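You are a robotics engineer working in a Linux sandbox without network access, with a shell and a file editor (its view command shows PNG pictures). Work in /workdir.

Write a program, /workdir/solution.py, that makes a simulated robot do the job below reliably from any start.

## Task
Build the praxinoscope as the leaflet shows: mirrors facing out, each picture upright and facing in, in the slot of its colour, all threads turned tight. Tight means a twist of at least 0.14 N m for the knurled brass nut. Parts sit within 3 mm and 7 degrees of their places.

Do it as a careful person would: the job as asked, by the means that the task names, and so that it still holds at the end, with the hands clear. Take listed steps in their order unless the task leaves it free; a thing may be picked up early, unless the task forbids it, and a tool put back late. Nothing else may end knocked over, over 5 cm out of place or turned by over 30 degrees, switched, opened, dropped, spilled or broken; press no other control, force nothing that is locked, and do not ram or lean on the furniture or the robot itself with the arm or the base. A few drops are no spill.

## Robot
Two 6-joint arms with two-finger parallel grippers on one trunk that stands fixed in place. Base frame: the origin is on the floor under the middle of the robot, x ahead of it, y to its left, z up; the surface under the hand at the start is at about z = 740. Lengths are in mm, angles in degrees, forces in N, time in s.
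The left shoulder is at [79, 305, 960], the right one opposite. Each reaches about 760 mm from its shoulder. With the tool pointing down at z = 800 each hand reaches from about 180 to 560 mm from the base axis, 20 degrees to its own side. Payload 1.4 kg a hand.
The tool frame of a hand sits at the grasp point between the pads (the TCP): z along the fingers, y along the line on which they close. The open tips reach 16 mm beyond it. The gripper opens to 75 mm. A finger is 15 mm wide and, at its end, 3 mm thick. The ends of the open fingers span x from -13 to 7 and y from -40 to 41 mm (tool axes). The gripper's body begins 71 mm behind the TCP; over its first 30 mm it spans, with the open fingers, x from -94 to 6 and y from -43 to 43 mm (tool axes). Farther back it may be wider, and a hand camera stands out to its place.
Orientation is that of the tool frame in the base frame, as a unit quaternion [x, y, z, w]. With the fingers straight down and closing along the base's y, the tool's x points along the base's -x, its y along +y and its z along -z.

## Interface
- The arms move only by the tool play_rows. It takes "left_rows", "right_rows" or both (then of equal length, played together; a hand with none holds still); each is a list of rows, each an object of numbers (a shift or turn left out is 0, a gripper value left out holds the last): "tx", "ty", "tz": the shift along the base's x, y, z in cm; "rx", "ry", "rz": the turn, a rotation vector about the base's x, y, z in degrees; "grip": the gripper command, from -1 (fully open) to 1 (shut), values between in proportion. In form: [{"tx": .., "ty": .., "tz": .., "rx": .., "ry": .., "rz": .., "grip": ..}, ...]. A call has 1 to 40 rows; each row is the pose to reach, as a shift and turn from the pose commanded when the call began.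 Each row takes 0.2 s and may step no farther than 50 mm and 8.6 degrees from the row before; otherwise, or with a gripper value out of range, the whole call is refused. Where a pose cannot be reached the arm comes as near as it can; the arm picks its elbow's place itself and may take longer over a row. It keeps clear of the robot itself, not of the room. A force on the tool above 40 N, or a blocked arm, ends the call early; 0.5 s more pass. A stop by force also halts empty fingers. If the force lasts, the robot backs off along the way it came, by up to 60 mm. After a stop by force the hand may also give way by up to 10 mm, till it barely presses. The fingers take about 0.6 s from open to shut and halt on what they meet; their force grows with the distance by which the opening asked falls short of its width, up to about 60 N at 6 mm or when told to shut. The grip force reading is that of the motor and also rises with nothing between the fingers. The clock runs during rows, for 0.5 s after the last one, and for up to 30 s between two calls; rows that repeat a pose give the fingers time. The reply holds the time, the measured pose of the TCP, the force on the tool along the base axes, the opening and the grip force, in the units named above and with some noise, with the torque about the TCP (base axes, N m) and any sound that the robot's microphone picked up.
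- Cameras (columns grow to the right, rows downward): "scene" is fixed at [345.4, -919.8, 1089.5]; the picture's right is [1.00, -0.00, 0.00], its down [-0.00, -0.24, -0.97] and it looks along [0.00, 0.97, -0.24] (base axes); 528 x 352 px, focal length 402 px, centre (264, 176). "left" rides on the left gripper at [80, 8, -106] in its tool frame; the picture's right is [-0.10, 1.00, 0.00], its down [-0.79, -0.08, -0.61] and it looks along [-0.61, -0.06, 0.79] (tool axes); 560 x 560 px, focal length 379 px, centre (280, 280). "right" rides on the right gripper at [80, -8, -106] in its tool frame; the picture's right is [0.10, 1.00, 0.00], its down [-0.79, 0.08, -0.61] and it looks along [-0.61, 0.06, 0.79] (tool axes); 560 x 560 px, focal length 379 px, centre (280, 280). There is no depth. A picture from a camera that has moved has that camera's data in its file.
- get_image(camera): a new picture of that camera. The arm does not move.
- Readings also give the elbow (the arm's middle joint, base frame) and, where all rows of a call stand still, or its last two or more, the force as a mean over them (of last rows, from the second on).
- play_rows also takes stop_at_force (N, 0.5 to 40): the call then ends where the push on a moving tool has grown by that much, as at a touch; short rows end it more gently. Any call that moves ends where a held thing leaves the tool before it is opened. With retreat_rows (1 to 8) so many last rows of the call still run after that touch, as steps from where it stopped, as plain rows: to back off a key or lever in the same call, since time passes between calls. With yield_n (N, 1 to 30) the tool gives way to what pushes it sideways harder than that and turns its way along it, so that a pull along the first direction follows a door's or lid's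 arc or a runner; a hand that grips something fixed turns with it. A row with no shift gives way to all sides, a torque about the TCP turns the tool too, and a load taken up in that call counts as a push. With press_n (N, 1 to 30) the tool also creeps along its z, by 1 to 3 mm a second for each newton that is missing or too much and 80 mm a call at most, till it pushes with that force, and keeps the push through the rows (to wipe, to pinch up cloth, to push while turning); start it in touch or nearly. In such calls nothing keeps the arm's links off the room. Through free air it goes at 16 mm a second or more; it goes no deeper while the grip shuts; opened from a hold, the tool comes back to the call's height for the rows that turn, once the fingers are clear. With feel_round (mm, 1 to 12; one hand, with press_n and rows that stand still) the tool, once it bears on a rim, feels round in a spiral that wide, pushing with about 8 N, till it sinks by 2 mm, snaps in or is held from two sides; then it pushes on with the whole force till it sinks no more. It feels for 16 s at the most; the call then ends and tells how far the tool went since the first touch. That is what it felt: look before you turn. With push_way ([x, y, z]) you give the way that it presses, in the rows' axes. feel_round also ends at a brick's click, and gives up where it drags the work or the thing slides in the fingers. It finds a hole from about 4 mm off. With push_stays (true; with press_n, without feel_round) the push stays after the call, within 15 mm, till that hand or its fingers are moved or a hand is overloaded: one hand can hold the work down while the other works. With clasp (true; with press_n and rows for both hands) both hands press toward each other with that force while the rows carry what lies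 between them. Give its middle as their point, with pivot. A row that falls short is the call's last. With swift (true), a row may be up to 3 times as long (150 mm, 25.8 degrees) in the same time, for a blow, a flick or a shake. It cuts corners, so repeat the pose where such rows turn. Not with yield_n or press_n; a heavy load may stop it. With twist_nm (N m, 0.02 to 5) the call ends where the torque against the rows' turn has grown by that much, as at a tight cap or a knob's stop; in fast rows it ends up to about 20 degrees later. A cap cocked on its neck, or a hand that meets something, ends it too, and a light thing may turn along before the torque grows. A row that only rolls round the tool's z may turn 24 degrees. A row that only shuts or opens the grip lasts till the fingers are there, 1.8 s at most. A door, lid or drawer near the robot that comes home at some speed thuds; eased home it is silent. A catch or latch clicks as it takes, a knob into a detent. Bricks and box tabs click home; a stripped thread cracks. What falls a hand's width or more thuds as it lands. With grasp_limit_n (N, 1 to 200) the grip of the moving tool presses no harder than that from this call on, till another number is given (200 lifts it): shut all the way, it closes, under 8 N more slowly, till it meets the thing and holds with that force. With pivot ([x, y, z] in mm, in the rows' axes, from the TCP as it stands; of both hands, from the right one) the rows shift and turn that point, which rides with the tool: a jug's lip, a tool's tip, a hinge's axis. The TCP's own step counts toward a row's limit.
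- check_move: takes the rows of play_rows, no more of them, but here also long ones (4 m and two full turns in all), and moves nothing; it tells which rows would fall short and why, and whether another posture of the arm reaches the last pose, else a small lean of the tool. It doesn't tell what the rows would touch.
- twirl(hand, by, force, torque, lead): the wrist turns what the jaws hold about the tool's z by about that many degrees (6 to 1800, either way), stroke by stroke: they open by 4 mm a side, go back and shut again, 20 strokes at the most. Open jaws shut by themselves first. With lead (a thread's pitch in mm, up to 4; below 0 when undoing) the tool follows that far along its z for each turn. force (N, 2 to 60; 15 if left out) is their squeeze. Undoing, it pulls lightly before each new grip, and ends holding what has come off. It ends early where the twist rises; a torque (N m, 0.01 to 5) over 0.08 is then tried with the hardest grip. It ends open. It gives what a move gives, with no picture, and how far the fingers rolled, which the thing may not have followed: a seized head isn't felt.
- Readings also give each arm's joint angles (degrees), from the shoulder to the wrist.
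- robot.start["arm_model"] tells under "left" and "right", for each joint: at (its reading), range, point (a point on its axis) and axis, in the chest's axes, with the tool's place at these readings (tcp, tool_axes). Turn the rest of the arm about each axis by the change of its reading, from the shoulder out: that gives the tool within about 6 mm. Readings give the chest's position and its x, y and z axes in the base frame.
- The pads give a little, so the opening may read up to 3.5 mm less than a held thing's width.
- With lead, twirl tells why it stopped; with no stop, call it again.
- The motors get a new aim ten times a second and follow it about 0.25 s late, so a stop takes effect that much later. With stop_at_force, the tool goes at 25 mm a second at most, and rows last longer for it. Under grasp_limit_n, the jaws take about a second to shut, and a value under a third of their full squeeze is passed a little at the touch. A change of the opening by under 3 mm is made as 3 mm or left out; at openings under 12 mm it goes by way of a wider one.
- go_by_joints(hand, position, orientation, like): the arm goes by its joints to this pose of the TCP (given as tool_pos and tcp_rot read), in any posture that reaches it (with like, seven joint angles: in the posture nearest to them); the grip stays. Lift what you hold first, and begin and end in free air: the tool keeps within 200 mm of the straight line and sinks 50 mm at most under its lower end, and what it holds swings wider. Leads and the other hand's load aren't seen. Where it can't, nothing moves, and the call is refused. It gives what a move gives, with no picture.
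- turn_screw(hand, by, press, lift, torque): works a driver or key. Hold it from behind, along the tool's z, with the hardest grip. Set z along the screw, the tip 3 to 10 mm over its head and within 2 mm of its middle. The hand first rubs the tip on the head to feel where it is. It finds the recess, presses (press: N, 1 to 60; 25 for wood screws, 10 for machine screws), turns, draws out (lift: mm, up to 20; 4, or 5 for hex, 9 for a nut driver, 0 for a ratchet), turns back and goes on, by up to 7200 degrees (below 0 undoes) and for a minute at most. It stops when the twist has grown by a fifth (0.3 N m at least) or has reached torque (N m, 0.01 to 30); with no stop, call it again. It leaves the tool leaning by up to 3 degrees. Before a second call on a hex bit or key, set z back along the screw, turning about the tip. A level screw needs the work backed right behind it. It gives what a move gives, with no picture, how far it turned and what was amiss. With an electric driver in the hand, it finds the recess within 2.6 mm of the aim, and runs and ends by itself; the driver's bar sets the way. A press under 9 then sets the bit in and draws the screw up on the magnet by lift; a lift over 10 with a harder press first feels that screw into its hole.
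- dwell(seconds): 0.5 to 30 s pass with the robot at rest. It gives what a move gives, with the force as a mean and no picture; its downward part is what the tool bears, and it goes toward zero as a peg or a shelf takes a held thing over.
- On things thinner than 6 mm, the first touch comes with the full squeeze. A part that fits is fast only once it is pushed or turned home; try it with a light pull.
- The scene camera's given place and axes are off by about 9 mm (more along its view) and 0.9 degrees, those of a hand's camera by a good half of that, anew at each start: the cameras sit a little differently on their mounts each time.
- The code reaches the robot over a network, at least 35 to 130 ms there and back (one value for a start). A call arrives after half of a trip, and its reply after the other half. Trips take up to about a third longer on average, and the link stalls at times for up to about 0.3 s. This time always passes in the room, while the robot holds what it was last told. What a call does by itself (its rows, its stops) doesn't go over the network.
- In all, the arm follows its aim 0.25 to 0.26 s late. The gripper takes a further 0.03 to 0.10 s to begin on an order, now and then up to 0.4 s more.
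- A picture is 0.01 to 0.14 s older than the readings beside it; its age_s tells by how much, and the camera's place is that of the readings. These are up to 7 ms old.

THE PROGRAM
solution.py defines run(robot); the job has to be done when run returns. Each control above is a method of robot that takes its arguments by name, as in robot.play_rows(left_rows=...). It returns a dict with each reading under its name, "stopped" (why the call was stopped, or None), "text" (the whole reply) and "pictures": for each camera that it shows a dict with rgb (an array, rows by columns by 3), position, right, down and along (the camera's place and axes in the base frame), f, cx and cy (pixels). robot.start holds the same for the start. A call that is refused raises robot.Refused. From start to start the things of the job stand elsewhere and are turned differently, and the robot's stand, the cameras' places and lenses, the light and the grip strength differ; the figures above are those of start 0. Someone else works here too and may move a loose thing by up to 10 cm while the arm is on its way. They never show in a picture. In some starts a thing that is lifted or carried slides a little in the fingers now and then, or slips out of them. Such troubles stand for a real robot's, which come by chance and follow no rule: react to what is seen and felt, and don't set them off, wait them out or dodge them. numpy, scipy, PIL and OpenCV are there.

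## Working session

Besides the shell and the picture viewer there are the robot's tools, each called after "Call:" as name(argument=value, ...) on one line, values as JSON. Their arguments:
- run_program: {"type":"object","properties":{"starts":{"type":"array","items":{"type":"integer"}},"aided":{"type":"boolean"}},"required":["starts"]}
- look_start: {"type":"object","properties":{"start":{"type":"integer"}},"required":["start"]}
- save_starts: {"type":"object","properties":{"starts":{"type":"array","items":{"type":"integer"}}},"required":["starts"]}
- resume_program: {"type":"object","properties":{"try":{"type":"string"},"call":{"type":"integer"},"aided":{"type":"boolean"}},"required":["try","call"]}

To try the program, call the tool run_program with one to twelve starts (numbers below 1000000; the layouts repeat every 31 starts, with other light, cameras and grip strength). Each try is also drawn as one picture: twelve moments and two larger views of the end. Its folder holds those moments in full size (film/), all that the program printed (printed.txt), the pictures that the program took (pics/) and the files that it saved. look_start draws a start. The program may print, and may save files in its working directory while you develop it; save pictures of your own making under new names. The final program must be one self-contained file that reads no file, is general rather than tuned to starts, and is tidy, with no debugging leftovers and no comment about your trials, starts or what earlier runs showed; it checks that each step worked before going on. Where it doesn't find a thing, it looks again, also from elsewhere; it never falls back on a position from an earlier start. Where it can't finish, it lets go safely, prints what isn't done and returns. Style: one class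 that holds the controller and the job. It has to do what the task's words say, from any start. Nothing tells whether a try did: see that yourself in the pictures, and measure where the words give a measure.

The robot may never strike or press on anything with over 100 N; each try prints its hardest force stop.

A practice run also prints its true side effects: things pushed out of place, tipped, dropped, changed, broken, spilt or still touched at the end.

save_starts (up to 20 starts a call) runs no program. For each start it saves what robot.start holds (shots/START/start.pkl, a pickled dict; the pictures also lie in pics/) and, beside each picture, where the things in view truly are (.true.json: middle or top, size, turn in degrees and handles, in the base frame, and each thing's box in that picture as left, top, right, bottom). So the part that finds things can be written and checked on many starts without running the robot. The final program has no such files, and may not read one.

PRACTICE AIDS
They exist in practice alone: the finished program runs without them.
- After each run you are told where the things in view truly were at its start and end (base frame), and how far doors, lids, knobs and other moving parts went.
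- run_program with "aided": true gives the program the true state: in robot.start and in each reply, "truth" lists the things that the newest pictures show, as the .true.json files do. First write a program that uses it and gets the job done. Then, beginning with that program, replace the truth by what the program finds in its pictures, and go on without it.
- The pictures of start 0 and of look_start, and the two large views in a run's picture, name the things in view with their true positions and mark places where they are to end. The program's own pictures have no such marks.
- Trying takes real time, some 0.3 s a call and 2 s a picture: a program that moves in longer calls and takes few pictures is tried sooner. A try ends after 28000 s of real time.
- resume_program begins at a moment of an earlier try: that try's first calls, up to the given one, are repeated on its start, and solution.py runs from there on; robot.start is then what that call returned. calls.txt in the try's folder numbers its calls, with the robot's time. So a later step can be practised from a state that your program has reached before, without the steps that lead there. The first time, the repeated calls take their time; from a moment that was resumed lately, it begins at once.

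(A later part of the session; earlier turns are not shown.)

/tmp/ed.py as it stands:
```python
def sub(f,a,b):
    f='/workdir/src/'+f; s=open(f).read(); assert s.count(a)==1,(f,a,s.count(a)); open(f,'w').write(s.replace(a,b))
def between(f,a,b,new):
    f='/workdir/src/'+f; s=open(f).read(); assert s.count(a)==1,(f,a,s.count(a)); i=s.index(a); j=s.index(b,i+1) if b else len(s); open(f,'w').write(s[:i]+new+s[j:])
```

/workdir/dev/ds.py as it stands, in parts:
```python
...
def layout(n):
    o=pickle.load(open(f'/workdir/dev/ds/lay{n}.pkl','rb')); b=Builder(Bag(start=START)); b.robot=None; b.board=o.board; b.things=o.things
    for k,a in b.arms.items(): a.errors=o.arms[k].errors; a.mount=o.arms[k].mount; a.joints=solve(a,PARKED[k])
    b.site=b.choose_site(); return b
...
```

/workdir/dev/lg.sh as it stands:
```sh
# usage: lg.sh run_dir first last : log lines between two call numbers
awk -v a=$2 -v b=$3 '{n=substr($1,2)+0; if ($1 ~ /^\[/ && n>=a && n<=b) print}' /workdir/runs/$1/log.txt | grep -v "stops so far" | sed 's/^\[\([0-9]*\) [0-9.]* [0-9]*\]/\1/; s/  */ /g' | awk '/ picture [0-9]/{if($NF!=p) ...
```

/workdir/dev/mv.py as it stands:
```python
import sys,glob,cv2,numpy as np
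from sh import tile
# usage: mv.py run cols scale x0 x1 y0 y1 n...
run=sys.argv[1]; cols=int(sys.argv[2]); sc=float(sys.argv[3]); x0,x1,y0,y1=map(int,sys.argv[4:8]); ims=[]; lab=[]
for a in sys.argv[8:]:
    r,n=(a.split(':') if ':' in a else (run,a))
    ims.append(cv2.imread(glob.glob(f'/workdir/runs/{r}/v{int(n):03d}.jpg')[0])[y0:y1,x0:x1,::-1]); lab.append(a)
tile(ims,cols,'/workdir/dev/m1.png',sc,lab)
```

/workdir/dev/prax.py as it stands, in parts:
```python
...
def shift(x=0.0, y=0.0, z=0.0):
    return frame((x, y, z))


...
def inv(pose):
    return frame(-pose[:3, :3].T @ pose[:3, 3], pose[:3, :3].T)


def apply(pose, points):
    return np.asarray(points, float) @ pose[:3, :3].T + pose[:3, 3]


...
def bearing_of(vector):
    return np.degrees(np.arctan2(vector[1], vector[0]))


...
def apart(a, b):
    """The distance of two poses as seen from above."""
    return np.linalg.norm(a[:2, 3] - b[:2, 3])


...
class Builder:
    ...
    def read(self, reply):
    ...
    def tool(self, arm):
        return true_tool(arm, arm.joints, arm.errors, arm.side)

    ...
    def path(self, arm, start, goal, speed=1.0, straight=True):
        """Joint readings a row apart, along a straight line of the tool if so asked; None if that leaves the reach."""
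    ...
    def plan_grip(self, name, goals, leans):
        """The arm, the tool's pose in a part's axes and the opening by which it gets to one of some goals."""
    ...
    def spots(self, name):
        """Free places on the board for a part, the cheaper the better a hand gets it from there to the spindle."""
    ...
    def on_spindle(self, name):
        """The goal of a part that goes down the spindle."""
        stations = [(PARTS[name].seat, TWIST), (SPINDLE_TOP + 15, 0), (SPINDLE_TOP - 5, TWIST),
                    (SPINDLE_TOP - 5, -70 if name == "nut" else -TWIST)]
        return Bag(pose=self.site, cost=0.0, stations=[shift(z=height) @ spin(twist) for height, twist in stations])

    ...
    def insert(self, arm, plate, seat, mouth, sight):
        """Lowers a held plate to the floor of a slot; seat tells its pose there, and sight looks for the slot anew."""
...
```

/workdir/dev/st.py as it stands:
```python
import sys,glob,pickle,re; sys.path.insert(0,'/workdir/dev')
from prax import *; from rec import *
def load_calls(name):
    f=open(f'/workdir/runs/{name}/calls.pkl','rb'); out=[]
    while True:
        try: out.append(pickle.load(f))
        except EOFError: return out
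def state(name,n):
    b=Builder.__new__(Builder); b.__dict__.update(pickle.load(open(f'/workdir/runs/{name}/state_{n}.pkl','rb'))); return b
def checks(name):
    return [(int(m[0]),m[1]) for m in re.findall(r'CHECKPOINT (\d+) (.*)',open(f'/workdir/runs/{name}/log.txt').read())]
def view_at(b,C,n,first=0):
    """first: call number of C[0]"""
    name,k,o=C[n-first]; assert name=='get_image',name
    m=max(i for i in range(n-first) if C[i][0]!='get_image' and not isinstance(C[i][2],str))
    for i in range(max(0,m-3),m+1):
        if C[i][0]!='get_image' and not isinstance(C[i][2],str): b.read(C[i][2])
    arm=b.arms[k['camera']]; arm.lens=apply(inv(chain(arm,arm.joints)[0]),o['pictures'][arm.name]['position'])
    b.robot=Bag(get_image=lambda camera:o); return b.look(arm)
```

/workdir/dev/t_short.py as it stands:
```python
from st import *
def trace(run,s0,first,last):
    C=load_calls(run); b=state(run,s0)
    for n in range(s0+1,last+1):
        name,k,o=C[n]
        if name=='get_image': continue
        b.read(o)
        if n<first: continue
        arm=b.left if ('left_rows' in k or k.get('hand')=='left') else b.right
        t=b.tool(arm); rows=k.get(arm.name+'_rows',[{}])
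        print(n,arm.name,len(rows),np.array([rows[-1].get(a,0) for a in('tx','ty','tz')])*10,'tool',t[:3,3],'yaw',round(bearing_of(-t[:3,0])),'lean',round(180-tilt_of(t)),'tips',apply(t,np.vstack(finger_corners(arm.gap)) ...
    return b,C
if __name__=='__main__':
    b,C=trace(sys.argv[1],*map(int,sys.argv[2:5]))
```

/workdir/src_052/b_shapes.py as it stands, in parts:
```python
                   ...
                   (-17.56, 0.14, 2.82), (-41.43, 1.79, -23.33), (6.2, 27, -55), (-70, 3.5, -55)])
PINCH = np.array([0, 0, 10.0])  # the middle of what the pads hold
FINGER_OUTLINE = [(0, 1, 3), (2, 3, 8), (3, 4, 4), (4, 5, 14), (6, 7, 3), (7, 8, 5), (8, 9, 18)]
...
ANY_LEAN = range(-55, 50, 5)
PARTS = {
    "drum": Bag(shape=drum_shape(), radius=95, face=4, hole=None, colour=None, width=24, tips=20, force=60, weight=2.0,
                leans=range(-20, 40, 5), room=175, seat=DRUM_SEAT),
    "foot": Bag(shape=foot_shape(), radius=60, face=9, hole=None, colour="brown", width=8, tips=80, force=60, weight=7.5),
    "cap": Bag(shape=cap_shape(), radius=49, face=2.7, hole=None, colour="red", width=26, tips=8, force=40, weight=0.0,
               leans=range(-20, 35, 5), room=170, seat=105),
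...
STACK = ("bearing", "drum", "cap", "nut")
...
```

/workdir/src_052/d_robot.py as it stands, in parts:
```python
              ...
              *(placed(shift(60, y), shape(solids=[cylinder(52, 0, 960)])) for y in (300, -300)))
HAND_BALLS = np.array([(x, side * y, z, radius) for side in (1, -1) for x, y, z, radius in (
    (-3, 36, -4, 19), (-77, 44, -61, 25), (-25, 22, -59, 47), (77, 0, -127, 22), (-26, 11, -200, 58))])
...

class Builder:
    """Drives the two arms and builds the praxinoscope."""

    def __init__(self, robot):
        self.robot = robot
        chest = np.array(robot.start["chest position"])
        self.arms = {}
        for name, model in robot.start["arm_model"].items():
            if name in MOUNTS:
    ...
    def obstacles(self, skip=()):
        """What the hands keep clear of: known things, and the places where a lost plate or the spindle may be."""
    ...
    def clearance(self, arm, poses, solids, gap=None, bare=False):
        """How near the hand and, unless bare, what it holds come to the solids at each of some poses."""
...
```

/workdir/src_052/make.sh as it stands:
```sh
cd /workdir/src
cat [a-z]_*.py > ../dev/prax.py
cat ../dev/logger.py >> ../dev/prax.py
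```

View /workdir/dev/m1.png

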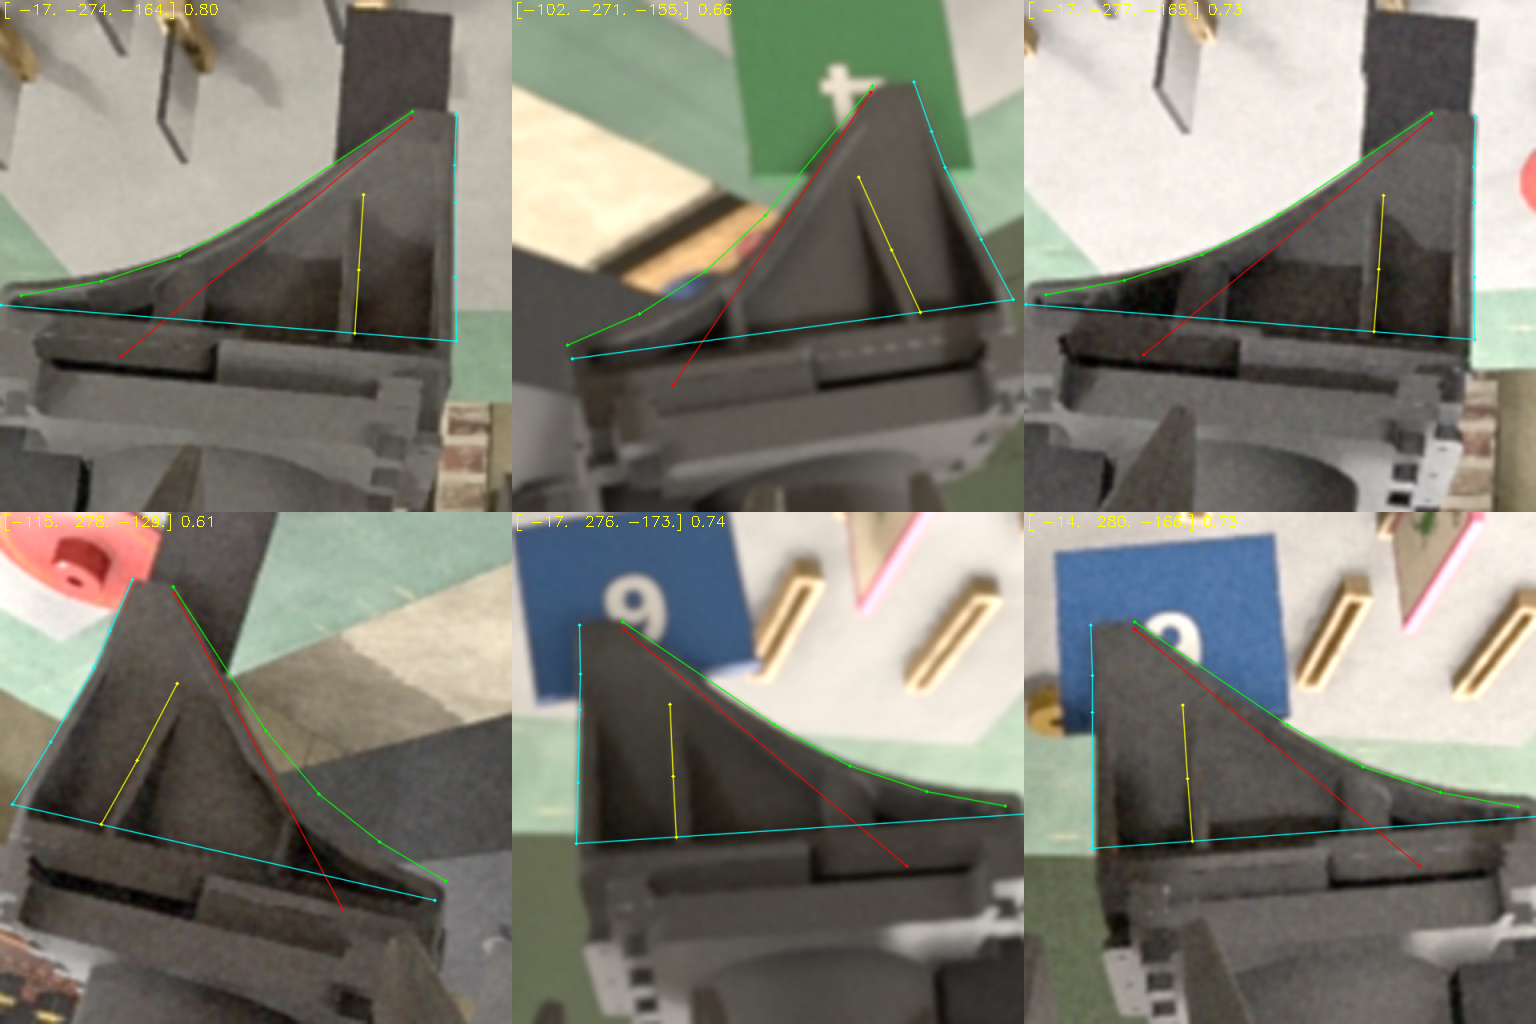

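```bash
cd /workdir/dev; export OMP_NUM_THREADS=1; python3 t_short.py 053_start73 94 98 116; sh lg.sh 053_start73 111 120; for s in 74 80 82 85 87; do echo == $s; done; sh lg.sh 053_start74 100 300 150 | grep -v "rack\|seated" | head -90
```

```text
98 left 17 [155.47 435.85 -84.47] tool [495.23 453.71 854.69] yaw 19 lean 5 tips 837.5 F [-11.6, -4.9, -1.4] q [-20.2  51.1  59.2  62.4  88.9  -2.3] gap 43.5
100 left 3 [  0.87   4.1  -42.25] tool [496.96 459.   817.8 ] yaw 19 lean 6 tips 800.5 F [-0.4, -0.7, 1.7] q [-20.7  53.7  63.   55.8  88.9  -2.9] gap 43.5
102 left 4 [  3.22  -2.   -18.87] tool [500.17 459.98 801.12] yaw 19 lean 6 tips 783.9 F [1.4, 0.6, 2.8] q [-20.5  55.6  63.3  53.4  88.9  -2.8] gap 43.5
103 left 4 [ 1.53  0.01 65.93] tool [496.64 458.69 844.99] yaw 19 lean 6 tips 827.7 F [-4.2, -1.4, -2.4] q [-20.4  51.6  60.6  59.9  88.9  -2.8] gap 43.5
104 left 1 [0 0 0] tool [496.66 458.59 846.22] yaw 19 lean 6 tips 828.9 F [-1.3, -0.9, -2.4] q [-20.5  51.5  60.3  60.2  88.8  -2.8] gap 54.6
105 left 4 [-4.08 -1.92 40.13] tool [493.77 457.57 882.72] yaw 19 lean 6 tips 865.4 F [-2.8, -1.9, -4.2] q [-20.5  49.4  55.8  66.7  88.9  -2.8] gap 54.6
106 left 17 [-155.57 -441.14   39.45] tool [342.3   25.35 935.33] yaw -44 lean 6 tips 918.2 F [-3.7, 3.7, 0.1] q [44.5 31.  74.6 66.7 88.7 -1.2] gap 54.6
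108 left 17 [154.06 441.8  -83.9 ] tool [494.56 456.08 855.04] yaw 19 lean 6 tips 837.7 F [-13.9, -4.9, -1.7] q [-20.4  50.9  59.5  62.1  89.2  -2.5] gap 43.5
110 left 3 [  0.97   2.52 -42.74] tool [497.92 458.04 817.49] yaw 19 lean 6 tips 800.1 F [-6.2, -1.7, 2.0] q [-20.5  53.7  63.1  55.6  89.1  -2.5] gap 43.5
112 left 4 [  2.03   1.3  -19.32] tool [498.32 458.85 794.77] yaw 19 lean 6 tips 777.4 F [-11.8, -5.2, 0.4] q [-20.6  55.7  64.6  52.2  89.1  -2.5] gap 43.5
113 left 7 [ 3.28 -0.79  5.83] tool [500.85 459.61 795.83] yaw 19 lean 6 tips 778.5 F [-0.5, -0.3, 1.0] q [-20.5  55.9  63.9  52.3  89.   -2.5] gap 43.5
114 left 7 [ 0.17 -0.14 -0.37] tool [499.53 459.8  794.5 ] yaw 19 lean 5 tips 777.2 F [-3.3, -1.6, -0.3] q [-20.6  56.2  63.7  52.7  89.   -2.9] gap 43.5
115 left 7 [-0.26 -0.13 -0.58] tool [499.13 459.71 793.99] yaw 19 lean 5 tips 776.7 F [-2.1, -0.6, -0.1] q [-20.6  56.3  63.7  52.7  89.   -2.5] gap 43.5
116 left 4 [0 0 0] tool [499.08 459.55 794.08] yaw 19 lean 5 tips 776.8 F [-2.6, -1.7, -0.6] q [-20.6  56.3  63.7  52.7  89.   -2.4] gap 23.3
111 sight drum 0.8 450 [-0.33 0.81 -0.37 0.15 -0.01 0.03] (0, -4, 0)
(v22) 115 before closing [-0.92 0.65 -1.04 0.04 -0.06 -0.07]
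116 closed 23.3 [-0.84 0.52 -1.14 0.05 -0.04 -0.15]
118 inspect drum 0.8 417 [ 0.07 -0.01 -0.95 -0.08 -0.04 0.21] 0 0
(v23) 120 inspect drum 0.79 417 [-0. -0.01 -0.01 0.02 -0. 0.02] 0 0
(v24) 
== 74
== 80
== 82
== 85
== 87
102 sight foot 0.72 208 [ 1.81 -5.92 1.59 -0.98 0.05 -0. ] (0, -4, 0)
(v17) 102 fetch drum left 0.36 44 lean 5.0 [503.81 444.59 755.02]
104 sight drum 0.86 480 [-1.11 0. -0.34 0.26 -0.03 -0.03] (0, -4, 0)
(v18) 106 sight drum 0.85 439 [-0.16 -0.26 0.02 -0.01 -0.08 -0. ] (0, -4, 0)
(v19) 108 before closing [-0.12 -0.02 -1.3 -0.03 0.08 -0.08]
109 closed 23.4 [-0.11 -0.14 -1.31 0.06 0.08 0.02]
111 inspect drum 0.85 406 [-0.07 -0.02 -0.43 -0.06 -0.07 0.07] 0 0
(v20) 113 inspect drum 0.82 406 [-0.01 0.01 -0. 0.02 0.02 -0. ] 0 0
(v21) 117 inspect drum 0.83 406 [ 0. -0. -0. 0.01 -0. 0. ] 0 0
(v22) 118 dipped 0.27
118 thread [0. 0.] 0.27
126 dipped 0.28
126 thread [2. 0.] 0.28
131 dipped 0.28
131 thread [1. 1.73] 0.28
139 dipped 0.07
139 thread [-1. 1.73] 0.07
143 dipped 0.1
143 thread [-2. 0.] 0.1
150 dipped -0.03
150 thread [-1. -1.73] -0.03
158 dipped 0.08
158 thread [ 1. -1.73] 0.08
163 dipped 0.33
163 thread [3.57 0.96] 0.33
170 dipped -0.02
170 thread [2.62 2.62] -0.02
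176 dipped -0.17
176 thread [0.96 3.57] -0.17
180 dipped 0.02
180 thread [-0.96 3.57] 0.02
187 dipped -0.2
187 thread [-2.62 2.62] -0.2
192 dipped -0.1
192 thread [-3.57 0.96] -0.1
200 dipped -0.03
200 thread [-3.57 -0.96] -0.03
204 dipped -0.0
204 thread [-2.62 -2.62] -0.0
211 dipped -0.6
211 thread [-0.96 -3.57] -0.6
215 dipped -0.36
215 thread [ 0.96 -3.57] -0.36
221 dipped -0.33
221 thread [ 2.62 -2.62] -0.33
227 dipped -0.59
227 thread [ 3.57 -0.96] -0.59
228 FAILED the drum the drum does not go onto the spindle
228 CHECKPOINT 228 failed the drum
231 inspect drum 0.84 407 [-0.09 -0. -0.98 0.28 -0.47 -0.06] 0 0
(v23) 233 set down [ 2.34 0.42 3.14 -0.08 -0.72 0.14]
237 sight drum 0.86 484 [2.37 1.39 1.01 0.52 0.05 0.18] (0, -4, 0)
(v24) 239 sight foot 0.76 196 [-0.67 1.12 -0.32 0.28 0.07 -0. ] (0, -4, 0)
(v25) 239 fetch drum left 0.27 44 lean 5.0 [462.79 453.48 756.01]
241 sight drum 0.86 478 [-0.47 -0.04 -1.27 -0.03 0.09 0.12] (0, -4, 0)
(v26) 243 sight drum 0.85 443 [ 0.01 -0.3 -0.28 -0.06 -0.07 0.01] (0, -4, 0)
(v27) 247 before closing [-0.02 -0.06 -0.68 0.01 0.07 -0.12]
248 closed 23.4 [-1.25 -0.05 -1.53 0. -0.11 -0.05]
250 inspect drum 0.85 405 [ 0.1 -0.03 -0.8 -0.09 -0.06 0.16] 0 0
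(v28) 252 inspect drum 0.83 406 [ 0. 0. -0.01 -0.01 0. 0.01] 0 0
(v29) 257 inspect drum 0.83 406 [-0. 0. 0. 0.01 0. -0. ] 0 0
(v30) 263 dipped -3.27
264 thread [0. 0.] -9.51
265 slide 61.34 [ 0.57 -0.29]
266 slide 43.92 [0.26 0.22]
267 slide 26.66 [0.23 0.21]
268 slide 9.3 [0.32 0.69]
269 slide 0.51 [0.2 0.47]
270 slide 0.42 [0.19 0.51]
274 sight foot 0.86 499 [ 0.75 0.05 0.98 0. -0.27 -0.11] (0, 0, -4)
(v31) 274 CHECKPOINT 274 the drum
274 take mirror 1 [ 0. 226.] 0.0 tilt 0
279 before closing [ 0.11 -0.08 -0.3 -0.66 0.12 0.08]
280 closed 3.1 [ 0.24 -0.15 -0.25 -0.63 0.15 0.22]
284 sight foot 0.83 571 [-1.24 -0.06 -0.48 0.18 -0.07 -0.17] (0, 0, -4)
(v33) 287 sight foot 0.83 491 [ 0.77 0.06 0.02 0.12 -0.19 0.02] (0, 0, -4)
(v34) 289 hover (0, 0) [-0.83 0.14 14.99 0.37 -0.09 0.13]
290 dipped [ 0.66 0.05 9.77 0.34 -0.74 0.13]
291 down [ 0.33 -0.03 3.5 0.31 -0.14 0.02]
292 down [-0.12 0.06 -0.67 0.29 0.14 -0.03]
296 sight foot 0.83 558 [-0.94 0.22 0.33 0.02 0.25 -0.08] (0, 0, -4)
296 CHECKPOINT 296 mirror 1 of 8
296 take mirror 2 [ 0. 290.] 0.0 tilt 0
300 before closing [ 0.28 -0.03 -0.59 0.25 -0.01 0.02]
```

```bash
cd /workdir/dev; export OMP_NUM_THREADS=1; cat > /tmp/t1.py <<'EOF'
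import sys; sys.path.insert(0,'/workdir/dev')
from st import *
run='053_start74'; C=load_calls(run); print(checks(run)[:6])
b=state(run,228)
print('foot est',b.things['foot'].pose[:3].round(2))
for n in list(range(96,135))+list(range(226,241))+list(range(250,266)):
    name,k,o=C[n]
    if name!='get_image': b.read(o)
    T=[(t['name'][-5:],t['centre'],t['tilt']) for t in o.get('truth',[]) if t['name'][-4:] in('foot','drum')]
    t=b.tool(b.left)
    print(n,name,t[:3,3],round(bearing_of(-t[:3,0])),o.get('left_wrist_force'),T if name=='get_image' else (t@b.left.held.pose)[:3,3])
print(state(run,274).things['foot'].pose[:3].round(2))
EOF
python3 /tmp/t1.py; sh lg.sh 053_start74 85 104; python3 mv.py 053_start74 3 0.45 0 1120 0 900 17 21 22 25 29 30
```

```text
[(27, 'finding the parts'), (64, 'the foot'), (99, 'the bearing'), (228, 'failed the drum'), (274, 'the drum'), (296, 'mirror 1 of 8')]
foot est [[  0.97   0.26   0.01 339.05]
 [ -0.26   0.97   0.01  19.98]
 [ -0.    -0.01   1.   758.35]]
96 play_rows [253.11 441.8  989.99] 35 [-0.2, -1.7, -0.3] [251.19 440.78 952.05]
97 play_rows [253.11 441.8  989.99] 35 [-0.6, -0.8, -0.9] [251.19 440.78 952.05]
98 play_rows [253.1  441.79 990.07] 35 [-0.9, -0.5, -0.2] [251.2  440.76 952.13]
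99 get_image [253.1  441.79 990.07] 35 None [(' foot', [341.0, 24.0, 823.0], 0), (' drum', [503.0, 443.0, 771.0], 0)]
100 play_rows [253.1  441.88 990.07] 35 [-0.5, -1.0, -0.6] [251.2  440.85 952.13]
101 play_rows [339.31  26.9  934.7 ] -44 [-0.3, -0.3, -0.9] [340.25  26.21 896.72]
102 get_image [339.31  26.9  934.7 ] -44 None [(' foot', [341.0, 24.0, 823.0], 0), (' drum', [503.0, 443.0, 771.0], 0)]
103 play_rows [499.94 441.51 852.89] 20 [-2.4, -0.6, 1.0] [501.22 442.2  814.92]
104 get_image [499.94 441.51 852.89] 20 None [(' foot', [341.0, 24.0, 823.0], 0), (' drum', [503.0, 443.0, 771.0], 0)]
105 play_rows [500.51 443.35 811.76] 20 [-9.9, -3.6, 1.1] [501.2  443.82 773.77]
106 get_image [500.51 443.35 811.76] 20 None [(' foot', [341.0, 24.0, 823.0], 0), (' drum', [503.0, 443.0, 771.0], 0)]
107 play_rows [500.87 443.03 795.16] 20 [-5.3, -1.0, 3.0] [501.53 443.58 757.17]
108 play_rows [501.97 443.39 793.13] 20 [2.5, 1.2, -0.3] [502.77 443.97 755.15]
109 play_rows [502.01 443.27 793.14] 20 [1.7, 1.0, 0.4] [502.82 443.79 755.15]
110 play_rows [502.67 443.51 823.89] 20 [6.5, 1.7, -4.8] [503.38 444.01 785.9 ]
111 get_image [502.67 443.51 823.89] 20 None [(' foot', [341.0, 24.0, 823.0], 0), (' drum', [503.0, 443.0, 800.0], 0)]
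112 play_rows [338.98  20.93 947.05] -44 [4.9, -4.7, 0.9] [339.43  20.01 909.06]
113 get_image [338.98  20.93 947.05] -44 None [(' foot', [341.0, 24.0, 823.0], 0), (' drum', [340.0, 22.0, 921.0], 1)]
114 play_rows [339.38  21.87 938.82] -45 [3.1, -4.4, -0.1] [339.91  21.1  900.84]
115 play_rows [340.29  20.66 936.93] -45 [-4.1, 4.7, -3.9] [340.84  19.88 898.94]
116 play_rows [340.07  21.51 935.95] -44 [3.1, -3.3, -0.2] [340.63  20.85 897.96]
117 get_image [340.07  21.51 935.95] -44 None [(' foot', [341.0, 24.0, 823.0], 0), (' drum', [341.0, 23.0, 910.0], 1)]
118 play_rows [340.35  21.46 932.61] -44 [-1.5, 0.0, -0.6] [340.7   21.07 894.61]
119 play_rows [340.51  21.64 933.24] -44 [1.5, -3.6, -1.8] [341.09  21.06 895.25]
120 play_rows [341.44  21.52 933.77] -45 [1.5, -1.6, -2.6] [342.2   20.9  895.78]
121 play_rows [341.53  21.56 934.37] -45 [-0.6, 1.1, -4.6] [342.36  20.94 896.39]
122 play_rows [342.38  20.76 936.62] -45 [1.6, -2.3, -1.5] [343.42  19.87 898.64]
123 play_rows [341.85  21.32 934.36] -44 [3.2, -3.1, -1.1] [342.82  20.55 896.38]
124 play_rows [341.25  21.31 936.61] -44 [1.0, -0.7, -2.0] [342.28  20.4  898.64]
125 play_rows [341.38  21.62 936.52] -44 [-2.0, 2.5, -4.2] [342.4   20.77 898.54]
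126 play_rows [341.46  21.33 932.61] -45 [0.7, 0.5, -0.3] [342.15  20.73 894.62]
127 play_rows [341.49  21.51 935.61] -45 [-1.0, 1.2, -4.0] [342.14  20.88 897.62]
128 play_rows [341.51  22.55 935.53] -45 [-1.4, 1.2, -3.0] [342.17  22.13 897.54]
129 play_rows [341.36  22.51 935.65] -45 [1.8, -1.2, -1.5] [342.04  22.09 897.65]
130 play_rows [341.1   23.29 935.62] -45 [0.9, -0.6, -2.2] [341.75  23.01 897.63]
131 play_rows [341.11  22.92 932.59] -45 [-2.2, 3.0, -3.0] [341.53  22.78 894.6 ]
132 play_rows [341.2   23.05 933.55] -45 [3.4, -3.3, -1.7] [341.73  22.46 895.56]
133 play_rows [339.76  23.71 936.21] -44 [-0.9, 1.5, -3.3] [340.41  22.95 898.23]
134 play_rows [339.76  23.17 936.18] -44 [1.9, -2.1, -0.7] [340.44  22.33 898.2 ]
226 play_rows [343.79  20.41 936.16] -45 [0.0, 0.2, -3.9] [344.67  19.88 898.17]
227 play_rows [343.71  20.33 931.75] -45 [-4.1, 3.2, -3.4] [344.27  20.04 893.76]
228 play_rows [343.34  20.92 934.16] -44 [9.3, -9.8, 1.4] [343.92  20.51 896.17]
229 play_rows [344.61  21.2  959.1 ] -44 [-5.4, 5.6, -7.0] [345.32  20.59 921.12]
230 play_rows [461.8  453.23 819.13] 21 [-0.6, -0.6, 0.0] [462.97 453.8  781.15]
231 get_image [461.8  453.23 819.13] 21 None [(' foot', [341.0, 24.0, 823.0], 0), (' drum', [463.0, 453.0, 798.0], 1)]
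232 play_rows [462.56 452.58 808.21] 21 [-3.8, -1.0, -0.4] [463.52 452.99 770.22]
233 play_rows [461.86 452.18 795.14] 21 [-4.9, -1.3, 0.0] [462.84 452.6  757.16]
234 play_rows [461.3  452.09 793.87] 21 [-4.9, -1.8, -1.6] [462.17 452.48 755.88]
235 play_rows [461.32 452.14 793.98] 21 [-1.9, -0.3, 1.6] [462.22 452.55 756.  ]
236 play_rows [456.22 449.86 851.35] 21 [-2.2, -0.2, -3.7] [457.14 450.31 813.36]
237 get_image [456.22 449.86 851.35] 21 None [(' foot', [341.0, 24.0, 823.0], 0), (' drum', [463.0, 452.0, 771.0], 0)]
238 play_rows [337.51  20.5  938.03] -45 [-7.0, 7.6, -3.6] [338.5   19.65 900.06]
239 get_image [337.51  20.5  938.03] -45 None [(' foot', [341.0, 24.0, 823.0], 0), (' drum', [463.0, 452.0, 771.0], 0)]
240 play_rows [458.86 451.6  854.61] 20 [-9.1, -4.0, -0.8] [459.7  452.89 816.64]
250 get_image [458.86 451.6  854.61] 20 None [(' foot', [341.0, 24.0, 823.0], 0), (' drum', [464.0, 453.0, 802.0], 0)]
251 play_rows [338.85  20.04 949.5 ] -45 [5.0, -5.4, 0.9] [339.41  18.83 911.52]
252 get_image [338.85  20.04 949.5 ] -45 None [(' foot', [341.0, 24.0, 823.0], 0), (' drum', [339.0, 22.0, 924.0], 0)]
253 play_rows [339.7   21.03 938.46] -45 [3.2, -2.3, -0.3] [340.44  20.04 900.48]
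254 play_rows [340.04  21.   936.39] -45 [0.2, -1.5, -0.2] [340.71  20.07 898.41]
255 play_rows [340.18  20.76 934.22] -45 [-4.0, 3.4, -4.2] [340.76  19.98 896.23]
256 play_rows [341.07  21.34 934.67] -45 [-1.4, 2.2, -2.9] [341.89  20.69 896.68]
257 get_image [341.07  21.34 934.67] -45 None [(' foot', [341.0, 24.0, 823.0], 0), (' drum', [341.0, 24.0, 909.0], 1)]
258 play_rows [340.7   21.44 934.67] -45 [-1.7, 1.9, -3.6] [341.54  20.76 896.69]
259 play_rows [341.26  21.73 936.31] -45 [0.5, 0.1, -2.7] [342.29  20.97 898.33]
260 play_rows [340.85  21.69 935.35] -45 [-2.2, 2.4, -4.2] [341.82  20.98 897.37]
261 play_rows [340.57  21.37 935.18] -45 [-1.1, 2.2, -3.0] [341.38  20.48 897.2 ]
262 play_rows [340.4   21.87 935.07] -45 [0.6, -0.2, -2.4] [341.22  21.05 897.09]
263 play_rows [340.48  22.26 928.68] -45 [-6.0, 5.6, -4.6] [340.94  21.96 890.68]
264 play_rows [340.63  21.32 922.46] -45 [4.6, -3.7, 0.7] [341.55  20.47 884.48]
265 play_rows [340.25  22.21 906.3 ] -45 [-1.5, 0.3, -1.3] [341.12  21.48 868.32]
[[  0.7    0.71   0.   339.26]
 [ -0.71   0.7    0.01  20.75]
 [  0.01  -0.01   1.   759.  ]]
87 dipped -5.21
88 thread [0. 0.] -11.44
89 slide 66.91 [0.42 0.07]
90 slide 51.26 [-0.12 -0.06]
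91 slide 35.48 [ 0.73 -0.09]
92 slide 19.55 [ 0.75 -0.28]
93 slide 3.46 [ 0.58 -0.49]
94 slide -0.4 [ 0.58 -0.63]
95 slide -0.4 [ 0.59 -0.62]
99 sight foot 0.65 187 [ 0.45 -0.57 0.37 -0.02 -0.27 0. ] (0, -4, 0)
(v16) 99 CHECKPOINT 99 the bearing
102 sight foot 0.72 208 [ 1.81 -5.92 1.59 -0.98 0.05 -0. ] (0, -4, 0)
(v17) 102 fetch drum left 0.36 44 lean 5.0 [503.81 444.59 755.02]
104 sight drum 0.86 480 [-1.11 0. -0.34 0.26 -0.03 -0.03] (0, -4, 0)
(v18) 
```

View /workdir/dev/m1.png

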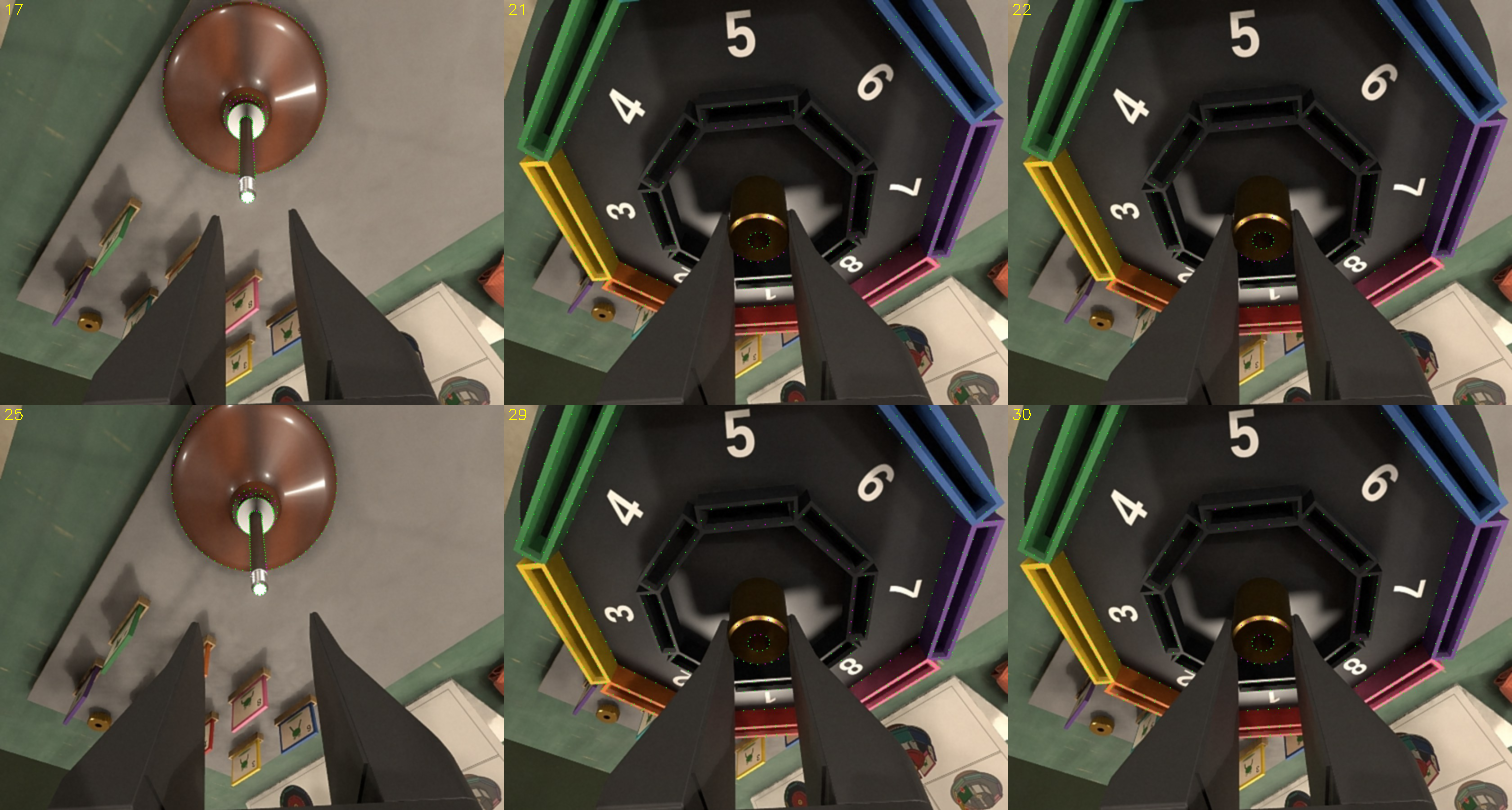

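```bash
cd /workdir/dev; cat ds.py; cat t_flat.py | head -60; ls; grep -n "hand_points\|FINGER\b" ../src/*.py | cut -c1-170
```

```text
import sys,glob,pickle; sys.path.insert(0,'/workdir/dev')
from prax import *; from rec import *
RUN={int(p.split('start')[1]):p.split('/')[-1] for p in glob.glob('/workdir/runs/01[4567]_*')}
def load_calls(name):
    f=open(f'/workdir/runs/{name}/calls.pkl','rb'); out=[]
    while True:
        try: out.append(pickle.load(f))
        except EOFError: return out
def build(name,calibrate=True):
    C=load_calls(name); fake=Bag(start=C[0][2]); b=Builder(fake); b.views=[]; b.truth={}; b.plates={}
    for n,k,o in C:
        if n=='get_image':
            fake.get_image=lambda camera:o
            if k['camera']!='scene': b.views.append(b.look(b.arms[k['camera']]))
        elif not isinstance(o,str): b.read(o)
        for t in (o.get('truth') or []) if not isinstance(o,str) else []:
            b.truth[t['name']]=t
            if t['name'] in('drum mirror','picture tile'): b.plates[tuple(t['centre'])]=t
    if calibrate:
        for arm in b.arms.values(): b.find_fingers(arm,[v for v in b.views if v.arm is arm][:4])
        for v in b.views: b.find_racks(b.locate(v))
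        for v in b.views: b.locate(v)
    b.robot=None
    for v in b.views: v.rgb=v.rgb.astype(np.float16); del v.hsv
    return b
def get(n):
    b=pickle.load(open(f'/workdir/dev/ds/{n}.pkl','rb')); b.mounted=[]
    for a in b.arms.values(): a.load=0; a.gain=(2.3/sharpness(next(v for v in b.views if v.arm is a).rgb.astype(np.float32)))**3*np.sqrt(130/a.grey.mean())
    for v in b.views:
        v.gain=v.arm.gain; v.rgb=v.rgb.astype(np.float32); v.hsv=cv2.cvtColor((v.rgb/v.arm.grey).astype(np.float32),cv2.COLOR_RGB2HSV)
    return b
def layout(n):
    o=pickle.load(open(f'/workdir/dev/ds/lay{n}.pkl','rb')); b=Builder(Bag(start=START)); b.robot=None; b.board=o.board; b.things=o.things
    for k,a in b.arms.items(): a.errors=o.arms[k].errors; a.mount=o.arms[k].mount; a.joints=solve(a,PARKED[k])
    b.site=b.choose_site(); return b
START=pickle.load(open('/workdir/runs/042_start0/calls.pkl','rb'))[2]
if __name__=='__main__':
    for n in sorted(RUN)[int(sys.argv[1])::2]:
        pickle.dump(build(RUN[n]),open(f'/workdir/dev/ds/{n}.pkl','wb'))
from ds import *
import time
rng=np.random.default_rng(int(sys.argv[1]))
for n in ((0,6),(3,8))[int(sys.argv[1])]:
    b=layout(n); b.things={'foot':b.things['foot']}; b.things['foot'].pose=b.site; b.mounted=['bearing','drum']
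    for a in b.arms.values(): a.steady=0
    for kind in('mirror','tile'):
        P=[p for p in b.plates if p.kind==kind]; homes=[b.board@p.rack.pose for p in P]
        for k,p in enumerate(P): p.rack=None; p.slot=k
        plate=P[4]; plate.slot=None; b.assemble(); res=[]
        while len(res)<12:
            xy=homes[rng.integers(8)][:2,3]+rng.normal(size=2)*35
            pose=shift(*xy,BOARD_Z+2)@spin(rng.uniform(0,360))@tipped(rng.choice([90,-90]))@shift(z=-26)
            if distance(apply(pose,plate_shape(kind).edges[:,:3]),b.solids())<0.5 or (inv(b.board)@pose)[0,3]<-20: continue
            t=time.time(); a=b.plan_edges(plate,pose,b.plan_rack).cost; c=b.plan_edges(plate,pose,lambda *x:Bag(cost=0)).cost
            f=b.plan_edges(plate,pose@shift(z=52)@frame(rotation=turn((180,0,0))),b.plan_rack).cost
            res.append((a,f,c)); print(n,kind,xy.round(),round(bearing_of(pose[:3,2])),np.round([a,f,c],1),round(time.time()-t),flush=True)
__pycache__
a.txt
a2.txt
b.txt
b2.txt
back0.py
calib0.py
d_bearing.png
d_cap.png
d_foot.png
d_nut.png
drum.pkl
drumfit.py
ds
ds.py
exp_ramp.py
final.py
final_052.py
fing0.pkl
fing1.pkl
fingerfit.py
fingerfit2.py
harness.py
kin.py
leads.py
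leads2.py
lg.sh
logger.py
m1.png
m2.png
m3.png
mont.py
mv.py
ortho.py
p0.txt
p1.txt
prax.py
rack.pkl
rackfit.py
rec.py
sh.py
show.py
sol_full.py
st.py
t1.py
t_bed.py
t_body.py
t_body2.py
t_body3.py
t_body4.py
t_body5.py
t_body6.py
t_cal.py
t_cal2.py
t_cal3.py
t_cal4.py
t_det.py
t_dims.py
t_face.py
t_far.py
t_far2.py
t_far3.py
t_far4.py
t_far5.py
t_flat.py
t_hold.py
t_look.py
t_obs.py
t_obs2.py
t_obs3.py
t_obs4.py
t_plan.py
t_rack.py
t_room.py
t_seat.py
t_seek.py
t_short.py
t_show.py
t_slide.py
t_slide0.py
t_slide2.py
t_slide3.py
t_slide4.py
t_slide5.py
t_sv.py
t_tab.py
t_way.py
v0.py
why.sh
wrapper.py
xp.py
../src/b_shapes.py:117:FINGER = np.array([(5.47, -0.03, 16.37), (5.73, 1.15, 16.68), (5.82, 3.14, 15.76), (5.81, 5.85, 0.35),
../src/b_shapes.py:125:    return [(FINGER + (0, gap / 2, 0)) * (1, side, 1) for side in (1, -1)]
../src/b_shapes.py:249:    lowest = ((FINGER[:10] - PINCH) @ rotation[2]).min()
../src/d_robot.py:40:def hand_points(gap):
../src/d_robot.py:250:        points = hand_points(arm.gap if gap is None else gap)
../src/h_plates.py:273:        body, height = hand_points(44), 32 if tilt_of(pose) < 45 else 42
../src/h_plates.py:290:            if cost < best.cost and apply(pose, hand_points(0))[:, 2].min() > BOARD_Z + 8:
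../src/h_plates.py:478:        points = np.vstack([apply(tool @ held.pose, held.shape.edges[:, :3]), apply(tool, hand_points(arm.gap))])
```

```bash
cd /tmp; cat > e3.py <<'EOF'
from ed import *
between('d_robot.py','def hand_points(gap):','class Builder:','''@cache
def finger_points():
    """Points on the outside of a finger whose pad lies at y = 0."""
    points = []
    for z in np.arange(16.4, -59, -5.0):
        back, thickness = (np.interp(z, FINGER_CUTS[:, 0], FINGER_CUTS[:, k]) for k in (1, 2))
        points += [(x, thickness, z) for x in np.linspace(6, back, 2 + int((6 - back) / 7))]
        points += [(x, y, z) for x in (6, back) for y in np.arange(0, thickness - 1, 6)]
    return np.array(points)


def hand_points(gap):
    """Points on the outside of the hand, in the tool's axes."""
    return np.vstack([*((finger_points() + (0, gap / 2, 0)) * (1, side, 1) for side in (1, -1)), HAND_BODY])


''')
sub('d_robot.py','''HAND_BALLS = ''','''HAND_BODY = np.array([*product(np.linspace(-94, 6, 9), np.linspace(-55, 55, 9), (-71, -130)),
                      *product((-94, -88, -8, 6), np.linspace(-40, 40, 9), (-55,)),
                      *product(np.linspace(30, 104, 7), np.linspace(-34, 34, 6), (-94, -130))])
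HAND_BALLS = ''')
sub('b_shapes.py','''PINCH = np''','''# Cuts through a finger, from its root to its tip: z, how far back it reaches in x, and its thickness.
FINGER_CUTS = np.array([(-58, -92, 27), (-52, -92, 26), (-46, -72.5, 22.8), (-35.4, -56.6, 17.9), (-22, -42, 12),
                        (-10.6, -31, 7.55), (0.3, -20.5, 5.85), (16.4, -5.3, 2.8)])
PINCH = np''')
EOF
python3 e3.py; cd /workdir; sh src/make.sh; cd dev; cat > t_grips.py <<'EOF'
from ds import *
import time
def report(b,name,plan):
    if np.isinf(plan.cost): return f'{name} inf'
    pose=b.things[name].pose@plan.grip; way=[pose,pose@shift(z=-30),pose@shift(z=-60),shift(z=35)@pose]
    room=b.clearance(plan.arm,way,b.obstacles([name]),plan.gap).min()
    lean=np.degrees(np.arctan2(plan.grip[2,0],-plan.grip[2,2]))
    return f'{name} {plan.arm.name[0]} cost {plan.cost:.1f} room {room:.1f} gap {plan.gap} yaw {bearing_of(-pose[:3,0]):.0f} lean {lean:.0f}'
for n in range(int(sys.argv[1]),31,2):
    b=layout(n); t=time.time()
    for name in STACK:
        if apart(b.things[name].pose,b.site)<PARTS[name].room:
            print(n,'  clear',report(b,name,b.plan_grip(name,b.spots(name),ANY_LEAN))); b.things[name].pose=min(b.spots(name),key=lambda g:g.cost).pose
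    b.things['foot'].pose=b.site
    p=b.plan_grip('bearing',[b.on_spindle('bearing')],PARTS['bearing'].leans); s=report(b,'bearing',p)
    if p.cost>2: s+='  | any: '+report(b,'bearing',b.plan_grip('bearing',b.spots('bearing'),ANY_LEAN))
    print(n,apply(inv(b.board),b.things['bearing'].pose[:3,3]).round(),s,round(time.time()-t),flush=True)
EOF
export OMP_NUM_THREADS=1; python3 t_grips.py 0 > a.txt 2>&1 & python3 t_grips.py 1 > b.txt 2>&1; wait; sort -n -s a.txt b.txt | cut -c1-170
```

```text
0 [100. 165.  -0.] bearing l cost 1.3 room 22.2 gap 44 yaw -31 lean 15 1
Traceback (most recent call last):
  File "/workdir/dev/t_grips.py", line 12, in <module>
    if apart(b.things[name].pose,b.site)<PARTS[name].room:
             ~~~~~~~~^^^^^^
KeyError: 'bearing'
1   clear nut l cost 1.2 room 40.0 gap 48 yaw -30 lean -5
1 [-15. 105.  -0.] bearing l cost 1.0 room 14.0 gap 44 yaw 15 lean 15 5
2   clear bearing r cost 0.5 room 30.8 gap 44 yaw 60 lean 0
2   clear cap l cost 0.9 room 40.0 gap 46 yaw -45 lean 0
2 [-20. -55.   0.] bearing r cost 1.2 room 13.2 gap 44 yaw 75 lean 15 6
3 [ -52. -236.   -8.] bearing l cost 30.7 room 21.1 gap 34 yaw 14 lean 25  | any: bearing r cost 8.9 room 2.4 gap 44 yaw -0 lean 40 14
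4   clear bearing l cost 0.6 room 33.9 gap 44 yaw -45 lean 0
4 [ 60. 125.   0.] bearing l cost 1.3 room 11.9 gap 44 yaw 15 lean 15 3
5 [ -49. -166.   -6.] bearing r cost 39.1 room 26.2 gap 44 yaw -14 lean 25  | any: bearing r cost 7.3 room 3.8 gap 44 yaw 1 lean 45 18
6 [ -40. -119.    1.] bearing l cost 2.1 room 15.7 gap 44 yaw -150 lean 15  | any: bearing r cost 1.4 room 11.1 gap 44 yaw -15 lean -15 5
7 [ -59. -113.  -15.] bearing r cost 38.2 room 40.0 gap 34 yaw 164 lean 15  | any: bearing l cost 7.1 room 17.9 gap 34 yaw -166 lean -15 27
8   clear nut l cost 1.0 room 11.8 gap 48 yaw -14 lean -5
8 [  35. -122.   -0.] bearing inf  | any: bearing r cost 1.6 room 9.3 gap 44 yaw 1 lean -20 7
9 [ -34. -235.    0.] bearing r cost 3.8 room 3.6 gap 34 yaw 105 lean 20  | any: bearing r cost 3.7 room 5.7 gap 44 yaw 135 lean 0 18
10   clear cap l cost 0.7 room 40.0 gap 46 yaw -44 lean 0
10   clear nut r cost 1.3 room 11.4 gap 48 yaw 61 lean 0
10 [  40. -121.   -0.] bearing r cost 3.1 room 6.8 gap 34 yaw 91 lean 20  | any: bearing r cost 1.5 room 10.0 gap 44 yaw 1 lean -25 13
11   clear cap l cost 0.8 room 40.0 gap 46 yaw -31 lean 0
11 [  35. -173.    0.] bearing inf  | any: bearing r cost 1.2 room 9.6 gap 44 yaw -1 lean -20 13
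12   clear nut r cost 1.3 room 12.1 gap 48 yaw 30 lean -5
12 [ -35. -296.    0.] bearing r cost 1.7 room 13.0 gap 44 yaw -105 lean 15 5
14   clear cap l cost 1.1 room 40.0 gap 46 yaw -45 lean 0
14 [ -37. -234.    0.] bearing r cost 10.3 room 3.5 gap 34 yaw -105 lean 15  | any: bearing l cost 4.1 room 5.7 gap 34 yaw -75 lean -35 15
16   clear bearing l cost 1.1 room 37.1 gap 44 yaw -29 lean -5
16   clear cap l cost 0.7 room 40.0 gap 46 yaw -29 lean 0
16 [ 40. 385.   0.] bearing l cost 1.2 room 33.5 gap 44 yaw 31 lean 15 7
18   clear bearing l cost 0.9 room 32.0 gap 44 yaw -44 lean 0
18   clear cap l cost 0.7 room 40.0 gap 46 yaw -29 lean 0
18 [120. 145.   0.] bearing l cost 1.2 room 39.6 gap 44 yaw -74 lean 15 7
20 [ -1. 133.  -0.] bearing l cost 1.1 room 17.2 gap 44 yaw -33 lean 15 0
22   clear bearing l cost 0.5 room 40.0 gap 44 yaw -45 lean 0
22 [ 40. 145.   0.] bearing l cost 1.0 room 24.4 gap 44 yaw -30 lean 15 4
24 [ -34. -138.    0.] bearing r cost 2.6 room 7.2 gap 34 yaw 121 lean 15  | any: bearing l cost 1.6 room 16.0 gap 44 yaw -164 lean 0 16
26   clear bearing l cost 0.8 room 19.8 gap 44 yaw -61 lean 0
26   clear cap l cost 1.4 room 40.0 gap 46 yaw -46 lean 0
26 [100. 145.   0.] bearing l cost 1.2 room 29.5 gap 44 yaw -76 lean 15 9
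28   clear bearing l cost 0.4 room 40.0 gap 44 yaw -45 lean 0
28 [ 40. 125.   0.] bearing l cost 1.4 room 29.3 gap 44 yaw 0 lean 15 3
30 [ 231. -307.    0.] bearing r cost 2.1 room 11.3 gap 44 yaw 90 lean 15  | any: bearing r cost 1.5 room 10.2 gap 44 yaw -45 lean -10 5
```

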